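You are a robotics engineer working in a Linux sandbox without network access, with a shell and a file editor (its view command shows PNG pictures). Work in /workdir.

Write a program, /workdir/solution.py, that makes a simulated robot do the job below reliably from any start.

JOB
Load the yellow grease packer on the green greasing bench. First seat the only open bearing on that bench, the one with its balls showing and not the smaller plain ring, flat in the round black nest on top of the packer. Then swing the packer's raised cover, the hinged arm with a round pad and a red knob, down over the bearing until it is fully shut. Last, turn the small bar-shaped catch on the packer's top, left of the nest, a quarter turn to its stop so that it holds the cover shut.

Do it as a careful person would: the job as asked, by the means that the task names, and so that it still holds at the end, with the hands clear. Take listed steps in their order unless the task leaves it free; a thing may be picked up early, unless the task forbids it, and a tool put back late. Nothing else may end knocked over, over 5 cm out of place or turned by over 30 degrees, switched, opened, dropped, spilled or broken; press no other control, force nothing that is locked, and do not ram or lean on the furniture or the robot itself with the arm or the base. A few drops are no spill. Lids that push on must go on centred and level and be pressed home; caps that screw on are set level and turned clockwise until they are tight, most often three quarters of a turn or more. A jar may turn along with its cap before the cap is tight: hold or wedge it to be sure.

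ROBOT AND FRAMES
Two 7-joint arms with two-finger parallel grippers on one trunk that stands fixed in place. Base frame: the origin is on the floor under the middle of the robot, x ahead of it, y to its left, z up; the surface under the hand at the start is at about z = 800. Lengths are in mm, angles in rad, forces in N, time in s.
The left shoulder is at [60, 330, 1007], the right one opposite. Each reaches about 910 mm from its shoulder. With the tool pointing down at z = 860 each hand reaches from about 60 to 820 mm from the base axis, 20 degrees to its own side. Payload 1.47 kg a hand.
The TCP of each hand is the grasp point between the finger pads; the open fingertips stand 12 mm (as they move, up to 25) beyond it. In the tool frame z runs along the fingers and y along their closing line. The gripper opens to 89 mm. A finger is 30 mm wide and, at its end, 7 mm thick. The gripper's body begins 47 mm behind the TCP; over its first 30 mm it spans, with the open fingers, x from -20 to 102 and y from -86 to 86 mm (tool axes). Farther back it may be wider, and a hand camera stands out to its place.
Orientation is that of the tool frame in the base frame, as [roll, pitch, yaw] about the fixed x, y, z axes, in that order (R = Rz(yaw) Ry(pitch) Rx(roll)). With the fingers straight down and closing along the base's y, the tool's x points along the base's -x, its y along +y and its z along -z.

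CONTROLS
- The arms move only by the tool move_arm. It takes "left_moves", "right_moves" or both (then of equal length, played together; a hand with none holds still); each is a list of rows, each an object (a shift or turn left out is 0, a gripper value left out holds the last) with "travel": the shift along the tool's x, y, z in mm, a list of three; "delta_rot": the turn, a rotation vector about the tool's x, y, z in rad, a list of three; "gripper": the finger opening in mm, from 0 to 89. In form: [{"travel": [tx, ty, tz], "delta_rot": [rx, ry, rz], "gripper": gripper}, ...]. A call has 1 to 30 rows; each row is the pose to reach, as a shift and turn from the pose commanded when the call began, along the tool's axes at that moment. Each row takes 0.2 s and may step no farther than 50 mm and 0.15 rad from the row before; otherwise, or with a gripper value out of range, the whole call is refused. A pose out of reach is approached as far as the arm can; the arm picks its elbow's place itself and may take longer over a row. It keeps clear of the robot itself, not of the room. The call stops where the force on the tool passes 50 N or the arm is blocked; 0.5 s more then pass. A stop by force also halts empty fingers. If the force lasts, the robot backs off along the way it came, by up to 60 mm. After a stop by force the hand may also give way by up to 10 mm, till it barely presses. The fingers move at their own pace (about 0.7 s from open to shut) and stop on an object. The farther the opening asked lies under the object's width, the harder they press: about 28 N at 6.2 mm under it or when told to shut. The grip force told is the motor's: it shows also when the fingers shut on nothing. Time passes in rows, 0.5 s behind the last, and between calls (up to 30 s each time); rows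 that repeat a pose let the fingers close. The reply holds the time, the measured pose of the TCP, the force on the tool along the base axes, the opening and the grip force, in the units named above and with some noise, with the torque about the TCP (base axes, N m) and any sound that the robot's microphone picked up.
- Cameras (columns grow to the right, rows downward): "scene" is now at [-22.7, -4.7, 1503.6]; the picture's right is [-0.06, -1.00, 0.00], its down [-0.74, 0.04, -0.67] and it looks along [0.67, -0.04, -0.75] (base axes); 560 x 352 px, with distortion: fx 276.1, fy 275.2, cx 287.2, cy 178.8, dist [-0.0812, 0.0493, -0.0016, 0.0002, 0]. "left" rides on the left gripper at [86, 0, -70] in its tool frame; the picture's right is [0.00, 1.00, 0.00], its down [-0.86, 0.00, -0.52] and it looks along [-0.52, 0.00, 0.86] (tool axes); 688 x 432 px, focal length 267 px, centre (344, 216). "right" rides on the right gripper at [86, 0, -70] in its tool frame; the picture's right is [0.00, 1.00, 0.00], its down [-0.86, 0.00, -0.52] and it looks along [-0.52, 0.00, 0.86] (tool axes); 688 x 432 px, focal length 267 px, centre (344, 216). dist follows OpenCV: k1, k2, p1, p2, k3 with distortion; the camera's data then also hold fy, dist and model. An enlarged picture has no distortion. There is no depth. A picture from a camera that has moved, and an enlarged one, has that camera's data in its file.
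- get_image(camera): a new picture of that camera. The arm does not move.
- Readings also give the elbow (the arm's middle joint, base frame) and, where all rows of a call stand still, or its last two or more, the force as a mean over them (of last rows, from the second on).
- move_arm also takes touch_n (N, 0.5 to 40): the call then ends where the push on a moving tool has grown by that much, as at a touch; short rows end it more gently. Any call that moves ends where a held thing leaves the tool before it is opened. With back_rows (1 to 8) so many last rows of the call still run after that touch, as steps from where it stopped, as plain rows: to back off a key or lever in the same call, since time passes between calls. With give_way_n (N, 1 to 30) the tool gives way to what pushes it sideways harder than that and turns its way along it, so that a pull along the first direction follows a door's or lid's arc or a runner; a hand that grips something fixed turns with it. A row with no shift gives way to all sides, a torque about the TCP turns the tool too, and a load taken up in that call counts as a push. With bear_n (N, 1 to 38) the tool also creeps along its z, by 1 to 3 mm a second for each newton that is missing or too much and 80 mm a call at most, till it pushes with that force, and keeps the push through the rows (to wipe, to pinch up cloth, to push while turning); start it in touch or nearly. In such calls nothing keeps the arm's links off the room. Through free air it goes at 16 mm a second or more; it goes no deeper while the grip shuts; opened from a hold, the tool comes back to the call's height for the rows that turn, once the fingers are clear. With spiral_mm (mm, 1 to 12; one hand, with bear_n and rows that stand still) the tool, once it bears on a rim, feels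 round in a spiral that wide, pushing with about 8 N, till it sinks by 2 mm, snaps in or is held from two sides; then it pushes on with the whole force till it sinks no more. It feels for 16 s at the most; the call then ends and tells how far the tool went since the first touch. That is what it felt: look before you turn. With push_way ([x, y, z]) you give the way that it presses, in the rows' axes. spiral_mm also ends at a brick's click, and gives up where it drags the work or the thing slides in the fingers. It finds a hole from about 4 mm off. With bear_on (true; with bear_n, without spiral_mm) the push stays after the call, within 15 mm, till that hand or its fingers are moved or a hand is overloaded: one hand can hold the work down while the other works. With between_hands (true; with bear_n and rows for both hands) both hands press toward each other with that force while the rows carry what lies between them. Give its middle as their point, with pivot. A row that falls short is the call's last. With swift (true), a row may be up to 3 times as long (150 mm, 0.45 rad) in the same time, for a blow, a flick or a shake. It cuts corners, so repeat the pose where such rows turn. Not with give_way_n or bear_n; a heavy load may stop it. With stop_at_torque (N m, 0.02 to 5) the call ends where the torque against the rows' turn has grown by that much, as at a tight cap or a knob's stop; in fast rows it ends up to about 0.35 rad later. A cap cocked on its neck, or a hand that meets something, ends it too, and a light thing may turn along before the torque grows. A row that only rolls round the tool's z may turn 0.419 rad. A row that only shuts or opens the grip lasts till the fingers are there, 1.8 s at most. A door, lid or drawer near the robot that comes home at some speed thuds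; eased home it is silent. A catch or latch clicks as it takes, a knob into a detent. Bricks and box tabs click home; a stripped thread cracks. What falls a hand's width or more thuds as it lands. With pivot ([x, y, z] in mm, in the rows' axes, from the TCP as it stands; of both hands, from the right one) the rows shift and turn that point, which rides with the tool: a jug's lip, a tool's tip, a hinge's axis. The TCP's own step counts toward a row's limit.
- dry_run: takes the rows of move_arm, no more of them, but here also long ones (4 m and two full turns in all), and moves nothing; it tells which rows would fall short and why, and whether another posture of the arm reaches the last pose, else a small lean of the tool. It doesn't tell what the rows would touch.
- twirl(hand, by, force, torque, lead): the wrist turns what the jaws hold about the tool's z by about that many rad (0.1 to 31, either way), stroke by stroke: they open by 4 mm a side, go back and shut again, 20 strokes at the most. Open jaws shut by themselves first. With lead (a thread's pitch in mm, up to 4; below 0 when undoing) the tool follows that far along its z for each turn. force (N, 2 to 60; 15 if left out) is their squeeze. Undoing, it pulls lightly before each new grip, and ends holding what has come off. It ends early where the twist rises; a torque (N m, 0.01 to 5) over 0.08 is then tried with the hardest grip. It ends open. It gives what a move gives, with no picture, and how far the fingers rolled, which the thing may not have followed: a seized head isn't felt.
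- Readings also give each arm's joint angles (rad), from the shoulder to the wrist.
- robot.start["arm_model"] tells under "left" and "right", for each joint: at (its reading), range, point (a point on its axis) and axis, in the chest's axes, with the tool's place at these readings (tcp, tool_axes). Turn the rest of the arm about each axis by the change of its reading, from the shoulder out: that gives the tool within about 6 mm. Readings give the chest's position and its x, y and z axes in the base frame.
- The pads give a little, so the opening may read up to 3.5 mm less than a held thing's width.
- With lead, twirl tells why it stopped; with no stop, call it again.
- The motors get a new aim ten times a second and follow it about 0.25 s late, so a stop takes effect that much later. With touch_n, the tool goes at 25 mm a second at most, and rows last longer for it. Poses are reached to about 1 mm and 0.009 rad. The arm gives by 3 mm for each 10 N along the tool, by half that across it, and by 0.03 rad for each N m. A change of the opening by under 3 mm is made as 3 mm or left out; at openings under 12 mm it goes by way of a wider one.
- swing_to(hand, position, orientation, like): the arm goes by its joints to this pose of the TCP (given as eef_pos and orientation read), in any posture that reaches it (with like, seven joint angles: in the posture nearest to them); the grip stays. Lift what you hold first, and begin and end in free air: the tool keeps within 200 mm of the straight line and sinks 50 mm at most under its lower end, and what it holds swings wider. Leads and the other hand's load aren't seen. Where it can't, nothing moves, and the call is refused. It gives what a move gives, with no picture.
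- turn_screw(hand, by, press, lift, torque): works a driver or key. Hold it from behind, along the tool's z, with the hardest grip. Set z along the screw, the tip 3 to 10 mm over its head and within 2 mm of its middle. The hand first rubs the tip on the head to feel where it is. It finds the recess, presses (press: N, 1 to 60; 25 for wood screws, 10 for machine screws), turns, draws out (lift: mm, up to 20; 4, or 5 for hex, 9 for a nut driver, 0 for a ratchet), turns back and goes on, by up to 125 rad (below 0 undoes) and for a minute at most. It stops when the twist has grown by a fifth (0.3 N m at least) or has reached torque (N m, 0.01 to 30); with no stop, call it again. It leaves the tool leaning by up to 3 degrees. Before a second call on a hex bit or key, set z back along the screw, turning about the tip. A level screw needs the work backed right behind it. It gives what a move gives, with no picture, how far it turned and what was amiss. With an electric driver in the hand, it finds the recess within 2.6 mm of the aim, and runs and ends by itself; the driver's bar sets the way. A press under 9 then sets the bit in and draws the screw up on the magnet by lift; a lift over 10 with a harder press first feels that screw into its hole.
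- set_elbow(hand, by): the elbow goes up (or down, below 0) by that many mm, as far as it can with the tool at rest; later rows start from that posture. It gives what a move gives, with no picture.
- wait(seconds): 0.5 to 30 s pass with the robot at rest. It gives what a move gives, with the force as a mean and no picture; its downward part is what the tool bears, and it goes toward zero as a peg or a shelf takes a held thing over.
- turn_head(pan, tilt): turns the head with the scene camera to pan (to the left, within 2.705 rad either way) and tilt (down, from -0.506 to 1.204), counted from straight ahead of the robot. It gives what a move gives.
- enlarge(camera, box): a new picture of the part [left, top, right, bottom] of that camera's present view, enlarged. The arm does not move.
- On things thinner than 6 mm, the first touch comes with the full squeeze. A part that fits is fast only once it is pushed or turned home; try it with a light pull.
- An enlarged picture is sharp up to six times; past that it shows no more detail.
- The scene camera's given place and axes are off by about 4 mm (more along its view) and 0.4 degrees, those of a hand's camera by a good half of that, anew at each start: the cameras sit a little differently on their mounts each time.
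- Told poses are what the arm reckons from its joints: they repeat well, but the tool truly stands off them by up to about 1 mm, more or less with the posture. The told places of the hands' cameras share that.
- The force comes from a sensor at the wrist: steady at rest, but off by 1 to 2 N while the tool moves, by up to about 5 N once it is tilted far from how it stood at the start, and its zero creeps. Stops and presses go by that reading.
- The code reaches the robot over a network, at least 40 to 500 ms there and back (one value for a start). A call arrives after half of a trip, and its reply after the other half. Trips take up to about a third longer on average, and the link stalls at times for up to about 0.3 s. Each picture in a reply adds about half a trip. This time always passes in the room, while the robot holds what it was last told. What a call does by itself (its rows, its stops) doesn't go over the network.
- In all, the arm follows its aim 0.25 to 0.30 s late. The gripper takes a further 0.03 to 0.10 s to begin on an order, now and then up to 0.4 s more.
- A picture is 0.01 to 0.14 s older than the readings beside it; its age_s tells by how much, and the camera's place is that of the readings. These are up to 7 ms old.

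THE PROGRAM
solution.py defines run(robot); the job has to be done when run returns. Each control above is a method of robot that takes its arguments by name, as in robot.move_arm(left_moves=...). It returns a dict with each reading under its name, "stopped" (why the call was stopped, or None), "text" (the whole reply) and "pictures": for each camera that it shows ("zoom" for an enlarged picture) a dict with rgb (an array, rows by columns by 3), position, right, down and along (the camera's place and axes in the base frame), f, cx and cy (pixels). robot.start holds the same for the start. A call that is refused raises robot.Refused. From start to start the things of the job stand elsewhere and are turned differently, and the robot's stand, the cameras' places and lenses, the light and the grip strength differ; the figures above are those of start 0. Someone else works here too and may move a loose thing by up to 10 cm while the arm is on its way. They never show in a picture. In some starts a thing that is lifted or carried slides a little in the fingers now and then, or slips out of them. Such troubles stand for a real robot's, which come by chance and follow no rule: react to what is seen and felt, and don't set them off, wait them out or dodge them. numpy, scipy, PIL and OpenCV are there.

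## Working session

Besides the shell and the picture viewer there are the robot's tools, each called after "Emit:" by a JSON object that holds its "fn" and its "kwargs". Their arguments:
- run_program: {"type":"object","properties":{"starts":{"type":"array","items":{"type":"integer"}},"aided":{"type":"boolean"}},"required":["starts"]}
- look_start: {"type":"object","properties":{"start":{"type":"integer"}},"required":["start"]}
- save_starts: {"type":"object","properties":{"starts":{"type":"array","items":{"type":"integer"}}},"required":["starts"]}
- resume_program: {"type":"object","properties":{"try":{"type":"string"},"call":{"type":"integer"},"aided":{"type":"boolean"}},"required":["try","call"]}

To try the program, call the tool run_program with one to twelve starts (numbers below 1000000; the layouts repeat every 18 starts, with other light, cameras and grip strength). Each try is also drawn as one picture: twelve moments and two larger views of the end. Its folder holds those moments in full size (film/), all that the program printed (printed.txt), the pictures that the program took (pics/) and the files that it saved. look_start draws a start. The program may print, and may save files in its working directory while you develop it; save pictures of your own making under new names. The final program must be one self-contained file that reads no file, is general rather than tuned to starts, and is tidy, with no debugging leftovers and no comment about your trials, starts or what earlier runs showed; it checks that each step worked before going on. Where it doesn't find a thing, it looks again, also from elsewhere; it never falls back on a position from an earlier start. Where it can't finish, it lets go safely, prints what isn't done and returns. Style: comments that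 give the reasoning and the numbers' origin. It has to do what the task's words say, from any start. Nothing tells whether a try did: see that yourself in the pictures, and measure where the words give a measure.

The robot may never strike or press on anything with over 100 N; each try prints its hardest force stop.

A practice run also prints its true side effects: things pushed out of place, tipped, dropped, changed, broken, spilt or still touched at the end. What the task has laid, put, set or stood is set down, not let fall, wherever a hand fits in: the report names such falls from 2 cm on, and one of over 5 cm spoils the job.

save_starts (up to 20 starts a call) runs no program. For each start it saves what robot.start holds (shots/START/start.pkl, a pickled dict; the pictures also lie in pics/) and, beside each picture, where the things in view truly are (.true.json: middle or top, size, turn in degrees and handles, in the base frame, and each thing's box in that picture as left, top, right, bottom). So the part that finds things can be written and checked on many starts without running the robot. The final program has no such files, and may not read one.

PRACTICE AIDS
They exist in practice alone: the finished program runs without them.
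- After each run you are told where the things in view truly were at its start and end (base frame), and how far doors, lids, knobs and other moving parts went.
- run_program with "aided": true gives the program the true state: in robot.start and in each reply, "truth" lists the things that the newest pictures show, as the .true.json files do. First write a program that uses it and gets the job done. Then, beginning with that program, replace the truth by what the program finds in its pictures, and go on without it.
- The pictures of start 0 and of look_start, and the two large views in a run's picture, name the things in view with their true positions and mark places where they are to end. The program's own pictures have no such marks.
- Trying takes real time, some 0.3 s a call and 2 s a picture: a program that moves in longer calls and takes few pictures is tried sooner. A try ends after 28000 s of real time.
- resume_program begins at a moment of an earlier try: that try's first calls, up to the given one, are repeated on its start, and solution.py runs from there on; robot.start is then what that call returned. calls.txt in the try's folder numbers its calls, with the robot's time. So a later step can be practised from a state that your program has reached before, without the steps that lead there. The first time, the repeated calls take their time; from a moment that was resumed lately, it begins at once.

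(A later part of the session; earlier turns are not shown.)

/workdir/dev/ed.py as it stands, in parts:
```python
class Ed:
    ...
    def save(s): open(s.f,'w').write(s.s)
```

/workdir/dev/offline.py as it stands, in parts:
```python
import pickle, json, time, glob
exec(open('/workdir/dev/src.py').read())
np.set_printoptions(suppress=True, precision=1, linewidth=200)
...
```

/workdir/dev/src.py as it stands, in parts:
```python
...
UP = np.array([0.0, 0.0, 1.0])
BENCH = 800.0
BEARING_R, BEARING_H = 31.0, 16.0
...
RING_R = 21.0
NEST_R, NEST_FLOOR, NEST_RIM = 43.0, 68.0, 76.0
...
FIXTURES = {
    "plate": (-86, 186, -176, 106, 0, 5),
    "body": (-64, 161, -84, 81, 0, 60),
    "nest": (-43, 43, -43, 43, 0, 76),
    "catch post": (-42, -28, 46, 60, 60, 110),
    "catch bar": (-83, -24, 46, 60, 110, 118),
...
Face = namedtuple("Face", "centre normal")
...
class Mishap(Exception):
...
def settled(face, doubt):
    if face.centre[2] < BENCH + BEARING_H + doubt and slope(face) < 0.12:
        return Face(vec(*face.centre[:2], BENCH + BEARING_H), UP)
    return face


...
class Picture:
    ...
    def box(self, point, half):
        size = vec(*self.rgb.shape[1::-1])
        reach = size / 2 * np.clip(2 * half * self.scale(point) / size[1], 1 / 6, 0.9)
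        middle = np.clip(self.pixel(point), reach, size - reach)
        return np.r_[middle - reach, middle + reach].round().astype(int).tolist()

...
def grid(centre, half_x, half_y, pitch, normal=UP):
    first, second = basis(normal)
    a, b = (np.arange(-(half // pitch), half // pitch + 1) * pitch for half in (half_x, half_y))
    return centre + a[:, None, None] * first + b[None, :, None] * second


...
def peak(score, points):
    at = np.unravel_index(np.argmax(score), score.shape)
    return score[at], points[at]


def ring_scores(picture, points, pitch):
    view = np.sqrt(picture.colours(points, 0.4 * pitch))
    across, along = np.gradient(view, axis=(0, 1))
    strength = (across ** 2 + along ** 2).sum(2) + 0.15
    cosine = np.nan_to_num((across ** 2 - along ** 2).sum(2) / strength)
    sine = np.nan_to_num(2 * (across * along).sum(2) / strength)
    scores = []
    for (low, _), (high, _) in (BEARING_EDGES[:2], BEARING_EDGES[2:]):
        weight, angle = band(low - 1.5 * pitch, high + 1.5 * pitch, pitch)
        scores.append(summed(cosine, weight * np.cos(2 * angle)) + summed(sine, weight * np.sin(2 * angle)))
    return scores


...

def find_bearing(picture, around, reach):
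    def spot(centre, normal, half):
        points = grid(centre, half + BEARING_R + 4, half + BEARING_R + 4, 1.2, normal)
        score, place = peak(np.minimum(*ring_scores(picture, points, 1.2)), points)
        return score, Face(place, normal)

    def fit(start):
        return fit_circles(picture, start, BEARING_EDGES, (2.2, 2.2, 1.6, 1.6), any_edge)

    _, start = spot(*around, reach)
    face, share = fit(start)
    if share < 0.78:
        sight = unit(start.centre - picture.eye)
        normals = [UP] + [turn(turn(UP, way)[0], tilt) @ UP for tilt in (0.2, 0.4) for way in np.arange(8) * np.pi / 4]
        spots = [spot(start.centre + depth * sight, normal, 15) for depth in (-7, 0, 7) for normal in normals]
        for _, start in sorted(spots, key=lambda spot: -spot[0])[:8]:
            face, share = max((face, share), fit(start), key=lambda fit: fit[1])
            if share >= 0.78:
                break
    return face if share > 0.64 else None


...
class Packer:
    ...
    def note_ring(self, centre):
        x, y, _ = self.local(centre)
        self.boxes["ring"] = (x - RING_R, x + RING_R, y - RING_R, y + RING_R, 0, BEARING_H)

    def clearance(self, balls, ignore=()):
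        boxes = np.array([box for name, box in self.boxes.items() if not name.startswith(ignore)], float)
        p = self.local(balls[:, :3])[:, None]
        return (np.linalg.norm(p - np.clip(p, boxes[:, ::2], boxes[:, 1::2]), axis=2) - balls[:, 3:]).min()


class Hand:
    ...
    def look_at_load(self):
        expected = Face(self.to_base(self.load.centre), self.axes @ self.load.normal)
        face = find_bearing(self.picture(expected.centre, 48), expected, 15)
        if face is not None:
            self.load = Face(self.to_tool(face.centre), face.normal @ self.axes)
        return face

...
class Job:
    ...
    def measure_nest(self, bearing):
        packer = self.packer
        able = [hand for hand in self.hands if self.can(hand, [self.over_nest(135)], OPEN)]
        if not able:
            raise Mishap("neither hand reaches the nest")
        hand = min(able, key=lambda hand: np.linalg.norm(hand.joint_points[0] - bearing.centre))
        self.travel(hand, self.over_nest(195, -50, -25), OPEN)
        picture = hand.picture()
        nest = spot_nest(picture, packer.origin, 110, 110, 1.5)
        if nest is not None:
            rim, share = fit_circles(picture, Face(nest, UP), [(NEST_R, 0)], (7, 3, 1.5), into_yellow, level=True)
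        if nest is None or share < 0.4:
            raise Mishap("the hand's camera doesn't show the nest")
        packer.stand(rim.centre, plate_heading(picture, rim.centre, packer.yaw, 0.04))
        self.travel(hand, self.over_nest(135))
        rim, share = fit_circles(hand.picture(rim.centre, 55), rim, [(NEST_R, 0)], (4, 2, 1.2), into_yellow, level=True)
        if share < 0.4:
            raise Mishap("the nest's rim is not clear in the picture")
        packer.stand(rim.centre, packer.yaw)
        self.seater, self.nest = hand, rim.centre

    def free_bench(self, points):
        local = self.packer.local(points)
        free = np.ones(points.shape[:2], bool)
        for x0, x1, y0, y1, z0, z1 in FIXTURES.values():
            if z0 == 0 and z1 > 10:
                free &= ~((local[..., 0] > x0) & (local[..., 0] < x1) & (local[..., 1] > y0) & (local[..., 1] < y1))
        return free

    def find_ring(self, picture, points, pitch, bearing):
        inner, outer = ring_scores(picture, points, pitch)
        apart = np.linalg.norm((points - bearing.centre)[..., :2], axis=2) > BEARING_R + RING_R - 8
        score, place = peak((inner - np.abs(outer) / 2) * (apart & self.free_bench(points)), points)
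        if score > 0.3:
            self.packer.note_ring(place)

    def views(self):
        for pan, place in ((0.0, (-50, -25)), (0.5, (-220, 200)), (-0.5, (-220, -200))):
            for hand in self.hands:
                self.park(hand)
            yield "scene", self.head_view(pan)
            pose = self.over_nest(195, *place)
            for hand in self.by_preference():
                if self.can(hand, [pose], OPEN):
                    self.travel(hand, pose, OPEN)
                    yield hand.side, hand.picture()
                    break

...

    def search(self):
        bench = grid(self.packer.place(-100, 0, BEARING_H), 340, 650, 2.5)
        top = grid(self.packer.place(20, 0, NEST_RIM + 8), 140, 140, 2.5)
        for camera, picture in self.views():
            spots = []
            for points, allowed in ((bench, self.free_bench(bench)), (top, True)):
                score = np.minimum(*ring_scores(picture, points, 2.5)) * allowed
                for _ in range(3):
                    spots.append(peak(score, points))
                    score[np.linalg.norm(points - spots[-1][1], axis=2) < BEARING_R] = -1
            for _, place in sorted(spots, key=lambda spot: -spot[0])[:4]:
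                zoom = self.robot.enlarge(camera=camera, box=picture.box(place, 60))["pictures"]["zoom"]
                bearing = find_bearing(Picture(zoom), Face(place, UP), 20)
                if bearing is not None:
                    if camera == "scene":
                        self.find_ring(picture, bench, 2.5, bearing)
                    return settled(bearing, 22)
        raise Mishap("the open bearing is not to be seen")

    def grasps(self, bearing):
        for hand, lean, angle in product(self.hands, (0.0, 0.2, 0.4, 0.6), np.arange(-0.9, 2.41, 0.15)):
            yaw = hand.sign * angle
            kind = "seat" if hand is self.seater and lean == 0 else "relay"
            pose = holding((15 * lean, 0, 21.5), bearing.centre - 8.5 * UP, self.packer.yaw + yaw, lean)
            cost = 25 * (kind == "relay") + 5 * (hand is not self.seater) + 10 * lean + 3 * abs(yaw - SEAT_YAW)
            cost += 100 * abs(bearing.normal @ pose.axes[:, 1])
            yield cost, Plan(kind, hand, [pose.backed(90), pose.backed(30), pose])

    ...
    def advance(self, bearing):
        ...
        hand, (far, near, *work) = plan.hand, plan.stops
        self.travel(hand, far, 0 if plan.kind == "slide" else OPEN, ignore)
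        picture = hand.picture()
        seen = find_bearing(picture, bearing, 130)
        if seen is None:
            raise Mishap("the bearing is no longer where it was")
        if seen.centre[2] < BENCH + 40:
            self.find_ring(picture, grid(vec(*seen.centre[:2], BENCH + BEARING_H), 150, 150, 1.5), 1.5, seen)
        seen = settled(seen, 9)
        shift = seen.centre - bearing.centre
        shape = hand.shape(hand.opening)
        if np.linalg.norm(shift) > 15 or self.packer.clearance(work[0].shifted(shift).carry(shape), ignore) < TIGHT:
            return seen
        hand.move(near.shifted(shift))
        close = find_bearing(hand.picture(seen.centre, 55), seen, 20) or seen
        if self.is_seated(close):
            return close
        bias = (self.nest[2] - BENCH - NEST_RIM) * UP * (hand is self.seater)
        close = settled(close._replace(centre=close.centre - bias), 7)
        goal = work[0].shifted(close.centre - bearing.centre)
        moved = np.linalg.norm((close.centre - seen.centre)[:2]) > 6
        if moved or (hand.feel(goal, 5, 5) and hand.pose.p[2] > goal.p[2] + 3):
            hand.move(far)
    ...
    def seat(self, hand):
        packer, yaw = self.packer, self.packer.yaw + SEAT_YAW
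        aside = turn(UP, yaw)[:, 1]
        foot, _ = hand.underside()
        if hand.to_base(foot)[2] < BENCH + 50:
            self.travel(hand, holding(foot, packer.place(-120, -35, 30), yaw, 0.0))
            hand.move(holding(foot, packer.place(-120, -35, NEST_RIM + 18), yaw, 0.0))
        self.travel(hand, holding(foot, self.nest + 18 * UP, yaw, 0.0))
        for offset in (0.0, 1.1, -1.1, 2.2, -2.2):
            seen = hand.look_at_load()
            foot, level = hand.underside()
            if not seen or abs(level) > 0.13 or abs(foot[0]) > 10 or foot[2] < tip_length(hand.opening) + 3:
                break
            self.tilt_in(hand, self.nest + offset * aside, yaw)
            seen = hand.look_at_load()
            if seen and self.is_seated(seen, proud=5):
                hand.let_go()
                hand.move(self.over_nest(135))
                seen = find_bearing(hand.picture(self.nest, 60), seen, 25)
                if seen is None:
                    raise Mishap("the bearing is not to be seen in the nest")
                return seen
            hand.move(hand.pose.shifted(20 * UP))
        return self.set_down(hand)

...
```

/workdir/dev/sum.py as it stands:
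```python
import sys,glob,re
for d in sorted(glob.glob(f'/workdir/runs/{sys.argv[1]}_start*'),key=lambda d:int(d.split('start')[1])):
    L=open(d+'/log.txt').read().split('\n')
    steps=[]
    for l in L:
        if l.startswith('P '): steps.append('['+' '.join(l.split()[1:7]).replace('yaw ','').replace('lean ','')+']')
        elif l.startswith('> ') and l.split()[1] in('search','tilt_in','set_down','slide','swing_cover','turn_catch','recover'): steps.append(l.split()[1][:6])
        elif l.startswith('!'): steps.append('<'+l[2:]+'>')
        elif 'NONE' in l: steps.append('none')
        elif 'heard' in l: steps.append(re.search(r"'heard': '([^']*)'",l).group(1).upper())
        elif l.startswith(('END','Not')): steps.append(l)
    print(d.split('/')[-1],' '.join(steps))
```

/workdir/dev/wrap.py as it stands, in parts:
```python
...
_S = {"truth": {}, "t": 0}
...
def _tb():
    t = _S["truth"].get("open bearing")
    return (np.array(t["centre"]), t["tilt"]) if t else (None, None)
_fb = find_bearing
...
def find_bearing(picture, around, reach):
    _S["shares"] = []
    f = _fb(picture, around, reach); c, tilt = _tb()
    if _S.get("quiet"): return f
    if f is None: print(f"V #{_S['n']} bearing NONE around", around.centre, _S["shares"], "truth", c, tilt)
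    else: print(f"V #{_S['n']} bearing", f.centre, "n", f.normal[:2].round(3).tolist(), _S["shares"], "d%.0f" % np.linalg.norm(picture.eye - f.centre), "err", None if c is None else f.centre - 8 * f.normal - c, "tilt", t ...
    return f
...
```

View /tmp/m.png

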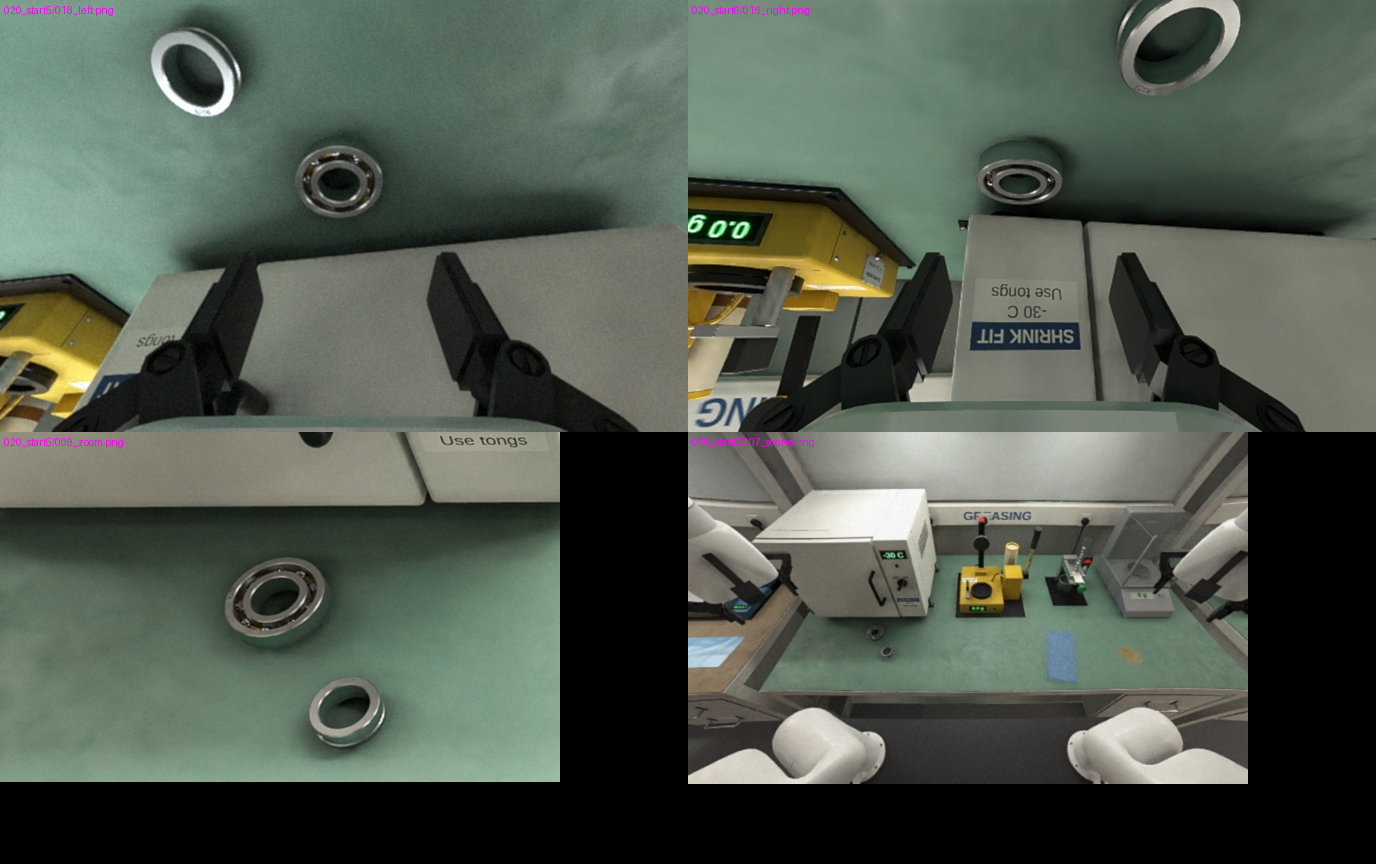

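```bash
cd /workdir && python3 - <<'E'
import sys; sys.path.insert(0,'dev'); from ed import Ed
e=Ed('dev/src.py')
e.cut("    def search(self):","    def grasps",'''    def locate(self, camera, picture, grids):
        spots = []
        for points in grids:
            score = np.minimum(*ring_scores(picture, points)) * self.packer.is_free(points - 4 * UP)
            for _ in range(3):
                spots.append(peak(score, points))
                score[np.linalg.norm(points - spots[-1][1], axis=2) < BEARING_R] = -1
        for _, place in sorted(spots, key=lambda spot: -spot[0])[:4]:
            zoom = self.robot.enlarge(camera=camera, box=picture.box(place, 55))["pictures"]["zoom"]
            bearing = find_bearing(Picture(zoom), Face(place, UP))
            if bearing is not None:
                self.find_ring(picture, grids[0], bearing)
                return bearing
        return None

    def search(self):
        bench = grid(self.packer.place(-100, 0, BEARING_H), 340, 650, 2.5)
        top = grid(self.packer.place(20, 0, NEST_RIM + 8), 140, 140, 2.5)
        for camera, picture in self.views():
            bearing = self.locate(camera, picture, (bench, top))
            if bearing is not None:
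                return settled(bearing, 22)
        raise Mishap("the open bearing is not to be seen")

''')
e.cut("    def free_bench(self, points):","    def views",'''    def find_ring(self, picture, points, bearing):
        inner, outer = ring_scores(picture, points)
        apart = np.linalg.norm((points - bearing.centre)[..., :2], axis=2) > BEARING_R + RING_R - 8
        score, place = peak((inner - np.abs(outer) / 2) * (apart & self.packer.is_free(points)), points)
        if score > 0.3 and place[2] < BENCH + 30:
            self.packer.note_ring(place)

''')
e.rep("self.packer.is_free(points - 4 * UP)","self.packer.is_free(points)")
e.rep('''    def clearance(self, balls, ignore=()):''','''    def is_free(self, points):
        local = self.local(points)[..., None, :]
        boxes = np.array(list(FIXTURES.values()))
        return ~((local > boxes[:, ::2]) & (local < boxes[:, 1::2])).all(-1).any(-1)

    def clearance(self, balls, ignore=()):''')
e.rep('''def ring_scores(picture, points, pitch):
''','''def ring_scores(picture, points):
    pitch = np.linalg.norm(points[0, 1] - points[0, 0])
''')
e.rep("def find_bearing(picture, around, reach):","def find_bearing(picture, around):")
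e.rep('''    def spot(centre, normal, half):
        points = grid(centre, half + BEARING_R + 4, half + BEARING_R + 4, 1.2, normal)
        score, place = peak(np.minimum(*ring_scores(picture, points, 1.2)), points)''','''    def spot(centre, normal):
        points = grid(centre, BEARING_R + 22, BEARING_R + 22, 1.2, normal)
        score, place = peak(np.minimum(*ring_scores(picture, points)), points)''')
e.rep("spot(*around, reach)","spot(*around)")
e.rep("sight, normal, 15)","sight, normal)")
e.rep("expected, 15)","expected)")
e.rep("seen, 20) or seen","seen) or seen")
e.rep("self.nest, 60), seen, 25)","self.nest, 60), seen)")
e.cut("        picture = hand.picture()\n        seen = find_bearing(picture, bearing, 130)","        seen = settled(seen, 9)",'''        seen = self.locate(hand.side, hand.picture(), [grid(bearing.centre, 165, 165, 1.5)])
        if seen is None:
            raise Mishap("the bearing is no longer where it was")
''')
e.save()
w=Ed('dev/wrap.py')
w.rep("def find_bearing(picture, around, reach):","def find_bearing(picture, around):")
w.rep("f = _fb(picture, around, reach); c, tilt = _tb()","f = _fb(picture, around); c, tilt = _tb()\n    _S.setdefault('set', []).append((picture, around, c, tilt)); import pickle; pickle.dump([(dict(vars(p), rgb=p.rgb.astype(np.uint8)), tuple(a), c, t) for p, a, c, t in _S['set']], open('looks.pkl', 'wb'))")
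w.save()
E
cat dev/src.py dev/wrap.py > solution.py
```

```text
(no output)
```

Emit:
{"fn": "run_program", "kwargs": {"starts": [5,6,3,4,8,9], "aided": true}}

```text
start 5: the program ran to its end; ended at 169 s after 84 calls; force stops 0; side effects: none; picture: runs/021_start5/film.png
truly, at the start (base frame, mm): open bearing middle [451.0, 377.0, 808.0], turned 178.0 degrees; grease packer nest top [615.0, -25.0, 868.0], turned -90.0 degrees; grease packer clamp middle [741.0, -25.0, 1009.0], turned to 95.0 degrees (shut 0.0, open 95.0); grease packer catch middle [571.0, 28.0, 922.0], turned to 90.0 degrees (shut 0.0, open 90.0); shrink freezer power switch middle [510.0, 240.0, 1000.0], turned to 90.0 degrees (shut 0.0, open 90.0); grease pump lever middle [640.0, -200.0, 1024.0], turned to -0.0 degrees (shut 0.0, open 50.0)
truly, at the end (base frame, mm): open bearing middle [615.0, -25.0, 876.0], turned 167.0 degrees; grease packer nest top [615.0, -25.0, 868.0], turned -90.0 degrees; grease packer clamp middle [617.0, -25.0, 902.0], turned to 0.2 degrees (shut 0.0, open 95.0); grease packer catch middle [580.0, 19.0, 922.0], turned to 0.0 degrees (shut 0.0, open 90.0); shrink freezer door middle [527.0, 460.0, 990.0], turned to 0.0 degrees (shut 0.0, open 115.0); shrink freezer power switch middle [510.0, 240.0, 1000.0], turned to 90.0 degrees (shut 0.0, open 90.0); inner ring middle [370.0, 312.0, 808.0], turned 78.0 degrees; grease rag middle [360.0, -298.0, 801.0], its own corners [[270.0, -232.0, 801.0], [271.0, -233.0, 803.0], [466.0, -272.0, 802.0], [466.0, -269.0, 801.0]], 53% lying open; steel ball middle [670.0, -400.0, 1028.0], turned 90.0 degrees; steel ball middle [670.0, -400.0, 1014.0], turned 90.0 degrees; steel ball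 middle [670.0, -400.0, 1000.0], turned 90.0 degrees; steel ball middle [670.0, -400.0, 986.0], turned 90.0 degrees; ball dispenser plunger middle [629.0, -400.0, 918.0], slid to -0.0 (shut 0.0, open 23.0)
truly, parts that move: grease packer clamp turns from 0 (shut) to 95 (open) degrees: 95 at the start, 0.2 to 95 on the way, 0.2 at the end; grease packer catch turns from 0 (shut) to 90 (open) degrees: 90 at the start, -0 to 90 on the way, 0 at the end; shrink freezer power switch turns from 0 (shut) to 90 (open) degrees: 90 at the start, 90 to 90 on the way, 90 at the end; grease pump lever turns from 0 (shut) to 50 (open) degrees: -0 at the start, -0 to -0 on the way, -0 at the end; shrink freezer door turns from 0 (shut) to 115 (open) degrees: 0 at the start, 0 to 0 on the way, 0 at the end; inner ring turns from 0 (shut) to 360 (open) degrees: 0 at the start, 0 to 0 on the way, 0 at the end; ball dispenser plunger slides from 0 (shut) to 23 (open) mm: -0 at the start, -0 to -0 on the way, -0 at the end; ball dispenser reset button slides from 0 (shut) to 4 (open) mm: -0 at the start, -0 to -0 on the way, -0 at the end
END t 168.3

start 6: the program ran to its end; ended at 134 s after 71 calls; force stops 0; side effects: none; picture: runs/021_start6/film.png
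truly, at the start (base frame, mm): open bearing middle [528.0, 228.0, 808.0], turned 16.0 degrees; grease packer nest top [665.0, -25.0, 868.0], turned -90.0 degrees; grease packer clamp middle [791.0, -25.0, 1009.0], turned to 95.0 degrees (shut 0.0, open 95.0); grease packer catch middle [621.0, 28.0, 922.0], turned to 90.0 degrees (shut 0.0, open 90.0); shrink freezer power switch middle [560.0, 240.0, 1000.0], turned to 90.0 degrees (shut 0.0, open 90.0); grease pump lever middle [690.0, -200.0, 1024.0], turned to -0.0 degrees (shut 0.0, open 50.0); inner ring middle [420.0, 277.0, 808.0], turned 78.0 degrees; shrink freezer door middle [577.0, 460.0, 990.0], turned to 0.0 degrees (shut 0.0, open 115.0); inner ring middle [528.0, 228.0, 808.0], turned to 0.0 degrees (shut 0.0, open 360.0)
truly, at the end (base frame, mm): open bearing middle [665.0, -24.0, 876.0], turned -13.0 degrees; grease packer nest top [665.0, -25.0, 868.0], turned -90.0 degrees; grease packer clamp middle [667.0, -25.0, 902.0], turned to 0.2 degrees (shut 0.0, open 95.0); grease packer catch middle [630.0, 19.0, 922.0], turned to -0.0 degrees (shut 0.0, open 90.0); shrink freezer door middle [577.0, 460.0, 990.0], turned to 0.0 degrees (shut 0.0, open 115.0); shrink freezer power switch middle [560.0, 240.0, 1000.0], turned to 90.0 degrees (shut 0.0, open 90.0); grease rag middle [410.0, -298.0, 801.0], its own corners [[320.0, -232.0, 801.0], [321.0, -233.0, 803.0], [516.0, -272.0, 802.0], [516.0, -269.0, 801.0]], 53% lying open; inner ring middle [420.0, 277.0, 808.0], turned 78.0 degrees
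truly, parts that move: grease packer clamp turns from 0 (shut) to 95 (open) degrees: 95 at the start, 0.2 to 95 on the way, 0.2 at the end; grease packer catch turns from 0 (shut) to 90 (open) degrees: 90 at the start, -0 to 90 on the way, -0 at the end; shrink freezer power switch turns from 0 (shut) to 90 (open) degrees: 90 at the start, 90 to 90 on the way, 90 at the end; grease pump lever turns from 0 (shut) to 50 (open) degrees: -0 at the start, -0 to -0 on the way, -0 at the end; shrink freezer door turns from 0 (shut) to 115 (open) degrees: 0 at the start, 0 to 0 on the way, 0 at the end; inner ring turns from 0 (shut) to 360 (open) degrees: 0 at the start, 0 to 0 on the way, 0 at the end; inner ring turns from 0 (shut) to 360 (open) degrees: 0 at the start, -0.1 to 0 on the way, -0.1 at the end; ball dispenser plunger slides from 0 (shut) to 23 (open) mm: -0 at the start, -0 to -0 on the way, -0 at the end
END t 133.6

start 3: the program ran to its end; ended at 110 s after 58 calls; force stops 0; side effects: none; picture: runs/021_start3/film.png
truly, at the start (base frame, mm): open bearing middle [301.0, -9.0, 808.0], turned 29.0 degrees; grease packer nest top [615.0, -75.0, 868.0], turned -90.0 degrees; grease packer clamp middle [741.0, -75.0, 1009.0], turned to 95.0 degrees (shut 0.0, open 95.0); grease packer catch middle [571.0, -22.0, 922.0], turned to 90.0 degrees (shut 0.0, open 90.0); shrink freezer power switch middle [510.0, 190.0, 1000.0], turned to 90.0 degrees (shut 0.0, open 90.0); shrink freezer door middle [528.0, 410.0, 990.0], turned to 0.0 degrees (shut 0.0, open 115.0); grease pump lever middle [640.0, -250.0, 1024.0], turned to -0.0 degrees (shut 0.0, open 50.0)
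truly, at the end (base frame, mm): open bearing middle [614.0, -76.0, 876.0], turned 23.0 degrees; grease packer nest top [615.0, -75.0, 868.0], turned -90.0 degrees; grease packer clamp middle [617.0, -75.0, 902.0], turned to 0.2 degrees (shut 0.0, open 95.0); grease packer catch middle [580.0, -31.0, 922.0], turned to 0.0 degrees (shut 0.0, open 90.0); shrink freezer door middle [528.0, 410.0, 990.0], turned to 0.0 degrees (shut 0.0, open 115.0); shrink freezer power switch middle [510.0, 190.0, 1000.0], turned to 90.0 degrees (shut 0.0, open 90.0); grease rag middle [360.0, -348.0, 801.0], its own corners [[270.0, -282.0, 801.0], [271.0, -283.0, 803.0], [466.0, -322.0, 802.0], [466.0, -319.0, 801.0]], 53% lying open; steel ball middle [670.0, -450.0, 1028.0], turned 90.0 degrees; steel ball middle [670.0, -450.0, 1014.0], turned 90.0 degrees; grease pump lever middle [640.0, -250.0, 1024.0], turned to -0.0 degrees (shut 0.0, open 50.0); steel ball middle [670.0, -450.0, 1000.0], turned 90.0 degrees; steel ball middle [670.0, -450.0, 986.0], turned 90.0 degrees; ball dispenser plunger middle [629.0, -450.0, 918.0], slid to -0.0 (shut 0.0, open 23.0); inner ring middle [370.0, 193.0, 808.0], turned 78.0 degrees
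truly, parts that move: grease packer clamp turns from 0 (shut) to 95 (open) degrees: 95 at the start, 0.2 to 95 on the way, 0.2 at the end; grease packer catch turns from 0 (shut) to 90 (open) degrees: 90 at the start, -0 to 90 on the way, 0 at the end; shrink freezer power switch turns from 0 (shut) to 90 (open) degrees: 90 at the start, 90 to 90 on the way, 90 at the end; shrink freezer door turns from 0 (shut) to 115 (open) degrees: 0 at the start, 0 to 0 on the way, 0 at the end; grease pump lever turns from 0 (shut) to 50 (open) degrees: -0 at the start, -0 to -0 on the way, -0 at the end; ball dispenser plunger slides from 0 (shut) to 23 (open) mm: -0 at the start, -0 to -0 on the way, -0 at the end; inner ring turns from 0 (shut) to 360 (open) degrees: 0 at the start, 0 to 0.2 on the way, 0.2 at the end; inner ring turns from 0 (shut) to 360 (open) degrees: 0 at the start, 0 to 0 on the way, 0 at the end
END t 109.9

start 4: the program ran to its end; ended at 119 s after 58 calls; force stops 0; side effects: none; picture: runs/021_start4/film.png
truly, at the start (base frame, mm): open bearing middle [375.0, -160.0, 808.0], turned 163.0 degrees; grease packer nest top [665.0, -25.0, 868.0], turned -90.0 degrees; grease packer clamp middle [791.0, -25.0, 1009.0], turned to 95.0 degrees (shut 0.0, open 95.0); grease packer catch middle [621.0, 28.0, 922.0], turned to 90.0 degrees (shut 0.0, open 90.0); shrink freezer power switch middle [560.0, 240.0, 1000.0], turned to 90.0 degrees (shut 0.0, open 90.0); grease pump lever middle [690.0, -200.0, 1024.0], turned to -0.0 degrees (shut 0.0, open 50.0)
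truly, at the end (base frame, mm): open bearing middle [665.0, -24.0, 876.0], turned 167.0 degrees; grease packer nest top [665.0, -25.0, 868.0], turned -90.0 degrees; grease packer clamp middle [667.0, -25.0, 902.0], turned to 0.2 degrees (shut 0.0, open 95.0); grease packer catch middle [630.0, 19.0, 922.0], turned to 0.0 degrees (shut 0.0, open 90.0); shrink freezer door middle [577.0, 460.0, 990.0], turned to 0.0 degrees (shut 0.0, open 115.0); shrink freezer power switch middle [560.0, 240.0, 1000.0], turned to 90.0 degrees (shut 0.0, open 90.0); grease rag middle [410.0, -298.0, 801.0], its own corners [[320.0, -232.0, 801.0], [321.0, -233.0, 803.0], [516.0, -272.0, 802.0], [516.0, -269.0, 801.0]], 53% lying open
truly, parts that move: grease packer clamp turns from 0 (shut) to 95 (open) degrees: 95 at the start, 0.2 to 95 on the way, 0.2 at the end; grease packer catch turns from 0 (shut) to 90 (open) degrees: 90 at the start, -0 to 90 on the way, 0 at the end; shrink freezer power switch turns from 0 (shut) to 90 (open) degrees: 90 at the start, 90 to 90 on the way, 90 at the end; grease pump lever turns from 0 (shut) to 50 (open) degrees: -0 at the start, -0 to -0 on the way, -0 at the end; shrink freezer door turns from 0 (shut) to 115 (open) degrees: 0 at the start, 0 to 0 on the way, 0 at the end; inner ring turns from 0 (shut) to 360 (open) degrees: 0 at the start, 0 to 0 on the way, 0 at the end; ball dispenser plunger slides from 0 (shut) to 23 (open) mm: -0 at the start, -0 to -0 on the way, -0 at the end; inner ring turns from 0 (shut) to 360 (open) degrees: 0 at the start, 0 to 0 on the way, 0 at the end
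END t 119.0

start 8: the program ran to its end; ended at 109 s after 58 calls; force stops 0; side effects: none; picture: runs/021_start8/film.png
truly, at the start (base frame, mm): open bearing middle [378.0, -21.0, 808.0], turned -80.0 degrees; grease packer nest top [615.0, -25.0, 868.0], turned -90.0 degrees; grease packer clamp middle [741.0, -25.0, 1009.0], turned to 95.0 degrees (shut 0.0, open 95.0); grease packer catch middle [571.0, 28.0, 922.0], turned to 90.0 degrees (shut 0.0, open 90.0); shrink freezer power switch middle [510.0, 240.0, 1000.0], turned to 90.0 degrees (shut 0.0, open 90.0); grease pump lever middle [640.0, -200.0, 1024.0], turned to -0.0 degrees (shut 0.0, open 50.0); inner ring middle [370.0, 242.0, 808.0], turned 78.0 degrees; inner ring middle [378.0, -21.0, 808.0], turned to 0.0 degrees (shut 0.0, open 360.0); shrink freezer door middle [528.0, 460.0, 990.0], turned to 0.0 degrees (shut 0.0, open 115.0); grease rag middle [360.0, -298.0, 801.0], its own corners [[270.0, -232.0, 801.0], [271.0, -233.0, 803.0], [466.0, -272.0, 802.0], [466.0, -269.0, 801.0]], 53% lying open
truly, at the end (base frame, mm): open bearing middle [615.0, -25.0, 876.0], turned -84.0 degrees; grease packer nest top [615.0, -25.0, 868.0], turned -90.0 degrees; grease packer clamp middle [617.0, -25.0, 902.0], turned to 0.2 degrees (shut 0.0, open 95.0); grease packer catch middle [580.0, 19.0, 922.0], turned to 0.0 degrees (shut 0.0, open 90.0); shrink freezer door middle [528.0, 460.0, 990.0], turned to 0.0 degrees (shut 0.0, open 115.0); shrink freezer power switch middle [510.0, 240.0, 1000.0], turned to 90.0 degrees (shut 0.0, open 90.0); grease rag middle [360.0, -298.0, 801.0], its own corners [[270.0, -232.0, 801.0], [271.0, -233.0, 803.0], [466.0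, -272.0, 802.0], [466.0, -269.0, 801.0]], 53% lying open; inner ring middle [370.0, 242.0, 808.0], turned 78.0 degrees; steel ball middle [670.0, -400.0, 1028.0], turned 90.0 degrees; steel ball middle [670.0, -400.0, 1014.0], turned 90.0 degrees; steel ball middle [670.0, -400.0, 1000.0], turned 90.0 degrees; steel ball middle [670.0, -400.0, 986.0], turned 90.0 degrees; ball dispenser plunger middle [629.0, -400.0, 918.0], slid to -0.0 (shut 0.0, open 23.0)
truly, parts that move: grease packer clamp turns from 0 (shut) to 95 (open) degrees: 95 at the start, 0.2 to 95 on the way, 0.2 at the end; grease packer catch turns from 0 (shut) to 90 (open) degrees: 90 at the start, -0 to 90 on the way, 0 at the end; shrink freezer power switch turns from 0 (shut) to 90 (open) degrees: 90 at the start, 90 to 90 on the way, 90 at the end; grease pump lever turns from 0 (shut) to 50 (open) degrees: -0 at the start, -0 to -0 on the way, -0 at the end; inner ring turns from 0 (shut) to 360 (open) degrees: 0 at the start, 0 to 0 on the way, -0 at the end; shrink freezer door turns from 0 (shut) to 115 (open) degrees: 0 at the start, 0 to 0 on the way, 0 at the end; ball dispenser plunger slides from 0 (shut) to 23 (open) mm: -0 at the start, -0 to -0 on the way, -0 at the end; inner ring turns from 0 (shut) to 360 (open) degrees: 0 at the start, 0 to 0 on the way, 0 at the end
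END t 108.9

start 9: the program ran to its end; ended at 116 s after 58 calls; force stops 0; side effects: none; picture: runs/021_start9/film.png
truly, at the start (base frame, mm): open bearing middle [363.0, -79.0, 808.0], turned 10.0 degrees; grease packer nest top [615.0, 25.0, 868.0], turned -90.0 degrees; grease packer clamp middle [741.0, 25.0, 1009.0], turned to 95.0 degrees (shut 0.0, open 95.0); grease packer catch middle [571.0, 78.0, 922.0], turned to 90.0 degrees (shut 0.0, open 90.0); shrink freezer power switch middle [510.0, 290.0, 1000.0], turned to 90.0 degrees (shut 0.0, open 90.0); grease pump lever middle [640.0, -150.0, 1024.0], turned to -0.0 degrees (shut 0.0, open 50.0); steel ball middle [670.0, -350.0, 1028.0], turned 90.0 degrees; inner ring middle [363.0, -79.0, 808.0], turned to 0.0 degrees (shut 0.0, open 360.0); steel ball middle [670.0, -350.0, 1014.0], turned 90.0 degrees; steel ball middle [670.0, -350.0, 1000.0], turned 90.0 degrees
truly, at the end (base frame, mm): open bearing middle [614.0, 25.0, 876.0], turned 40.0 degrees; grease packer nest top [615.0, 25.0, 868.0], turned -90.0 degrees; grease packer clamp middle [617.0, 25.0, 902.0], turned to 0.2 degrees (shut 0.0, open 95.0); grease packer catch middle [580.0, 69.0, 922.0], turned to 0.0 degrees (shut 0.0, open 90.0); shrink freezer power switch middle [510.0, 290.0, 1000.0], turned to 90.0 degrees (shut 0.0, open 90.0); shrink freezer door middle [528.0, 510.0, 990.0], turned to 0.0 degrees (shut 0.0, open 115.0); grease rag middle [360.0, -248.0, 801.0], its own corners [[270.0, -182.0, 801.0], [271.0, -183.0, 803.0], [466.0, -222.0, 802.0], [466.0, -219.0, 801.0]], 53% lying open; steel ball middle [670.0, -350.0, 1028.0], turned 90.0 degrees; steel ball middle [670.0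, -350.0, 1014.0], turned 90.0 degrees; steel ball middle [670.0, -350.0, 1000.0], turned 90.0 degrees
truly, parts that move: grease packer clamp turns from 0 (shut) to 95 (open) degrees: 95 at the start, 0.2 to 95 on the way, 0.2 at the end; grease packer catch turns from 0 (shut) to 90 (open) degrees: 90 at the start, -0 to 90 on the way, 0 at the end; shrink freezer power switch turns from 0 (shut) to 90 (open) degrees: 90 at the start, 90 to 90 on the way, 90 at the end; grease pump lever turns from 0 (shut) to 50 (open) degrees: -0 at the start, -0 to -0 on the way, -0 at the end; inner ring turns from 0 (shut) to 360 (open) degrees: 0 at the start, 0 to 0 on the way, 0 at the end; shrink freezer door turns from 0 (shut) to 115 (open) degrees: 0 at the start, 0 to 0 on the way, 0 at the end; ball dispenser plunger slides from 0 (shut) to 23 (open) mm: -0 at the start, -0 to -0 on the way, -0 at the end; inner ring turns from 0 (shut) to 360 (open) degrees: 0 at the start, 0 to 0 on the way, 0 at the end
END t 115.5
```

```bash
cd /workdir && python3 dev/sum.py 021 | cut -c1-420; for s in 5 6; do grep -E "^(V|P|R)" runs/021_start$s/log.txt | sed -E 's/\[(0\.[0-9]+, ){4,}0\.[0-9]+\]/&/' | cut -c1-170; done
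```

```text
021_start3 search [seat right -0.15 0.00] tilt_i swing_ turn_c CLICK END t 109.9
021_start4 search [seat right -0.15 0.00] tilt_i swing_ THUD turn_c CLICK END t 119.0
021_start5 search none [relay left -0.15 0.20] set_do [relay left -0.15 0.20] set_do [seat left -0.15 0.00] tilt_i swing_ turn_c CLICK END t 168.3
021_start6 search [relay right 0.15 0.60] set_do none [seat right -0.15 0.00] tilt_i swing_ THUD turn_c CLICK END t 133.6
021_start8 search [seat right -0.15 0.00] tilt_i swing_ THUD turn_c CLICK END t 108.9
021_start9 search [seat right -0.75 0.00] tilt_i swing_ turn_c CLICK END t 115.5
V #7 bearing NONE around [ 746.5 -481.5  816. ] [0.29, 0.29, 0.33, 0.26, 0.32, 0.31, 0.31, 0.34, 0.34] truth [451. 377. 808.] 0
V #8 bearing [454.3 379.5 810. ] n [-0.006, 0.007] [0.71, 0.67, 0.71, 0.67, 0.69, 0.6, 0.59, 0.66, 0.68] d922 err [ 3.4  2.4 -6. ] tilt 0
R ring [-240.  335.]
P relay left yaw -0.15 lean 0.20 [-162.2  402.9   29.2] cpu 2.2
V #16 bearing [450.5 378.2 813.8] n [-0.018, 0.002] [0.87] d193 err [-0.4  1.2 -2.2] tilt 0
R ring [-246.1  336.3]
V #18 bearing [450.6 378.2 814.8] n [-0.004, -0.002] [0.9] d143 err [-0.4  1.3 -1.2] tilt 0
V #22 bearing [444.8 379.9 846.2] n [-0.008, 0.007] [0.84] d120 err [ 0.9  0.8 -1.8] tilt 0
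P relay left yaw -0.15 lean 0.20 [-171.3  403.    29.2] cpu 0.1
V #28 bearing [443.9 379.9 813.7] n [-0.016, 0.003] [0.91] d195 err [ 0.   0.8 -2.3] tilt 0
R ring [-246.2  336.5]
V #30 bearing [443.7 379.9 814.6] n [-0.003, -0.004] [0.93] d142 err [-0.3  0.9 -1.4] tilt 0
V #34 bearing [436.8 382.5 844.5] n [-0.02, -0.018] [0.82] d120 err [ 0.9  0.6 -2.5] tilt 1
P seat left yaw -0.15 lean 0.00 [-309.3  179.7   29. ] cpu 0.1
V #41 bearing [302.7 156.7 814.1] n [-0.012, 0.002] [0.93] d194 err [-1.2  0.7 -1.9] tilt 0
R ring [-246.9  335.9]
V #43 bearing [302.7 156.7 814.6] n [-0.008, -0.003] [0.96] d144 err [-1.2  0.7 -1.4] tilt 0
V #50 bearing [614.1 -22.7 900.2] n [-0.009, 0.005] [0.56, 0.86] d125 err [-0.8  0.3 -1.8] tilt 0
V #57 bearing [614.8 -24.  881.8] n [-0.026, 0.01] [0.83] d126 err [-0.   0.9 -2.2] tilt 0
V #60 bearing [613.4 -23.6 883.2] n [-0.013, 0.003] [0.88] d147 err [-1.5  1.3 -0.8] tilt 0
V #7 bearing [530.4 238.3 810.5] n [-0.021, -0.004] [0.83] d917 err [ 2.6 10.3 -5.5] tilt 0
R ring [-242.5  302.5]
P relay right yaw 0.15 lean 0.60 [-139.9  262.5   30.3] cpu 0.1
V #14 bearing [533.8 230.  812.6] n [-0.004, -0.001] [0.8] d199 err [ 5.8  2.  -3.4] tilt 0
R ring [-243.2  302.5]
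V #16 bearing [533.1 229.7 813.7] n [-0.002, -0.002] [0.6, 0.6, 0.76, 0.58, 0.42, 0.5, 0.42, 0.48, 0.42] d141 err [ 5.1  1.7 -2.3] tilt 0
V #20 bearing NONE around [516.6 226.9 843.1] [0.44, 0.46, 0.4, 0.49, 0.42, 0.48, 0.44, 0.38, 0.42] truth [511. 225. 835.] 0
P seat right yaw -0.15 lean 0.00 [-231.2   -0.    29. ] cpu 0.1
V #27 bearing [431.4 -24.7 810.1] n [-0.003, 0.004] [0.92] d197 err [ 2.5  0.3 -5.9] tilt 0
R ring [-243.2  302.5]
V #29 bearing [431.5 -24.9 810.9] n [-0.003, 0.001] [0.93] d147 err [ 2.5  0.1 -5.1] tilt 0
V #36 bearing [666.3 -25.2 898.9] n [0.006, 0.012] [0.56, 0.88] d124 err [ 2.3 -0.3 -6.1] tilt 0
V #43 bearing [667.7 -24.2 878.3] n [-0.019, 0.016] [0.81] d125 err [ 2.9 -0.3 -5.7] tilt 0
V #46 bearing [666.6 -23.3 880.3] n [-0.007, -0.002] [0.88] d153 err [ 1.6  0.7 -3.7] tilt 0
```

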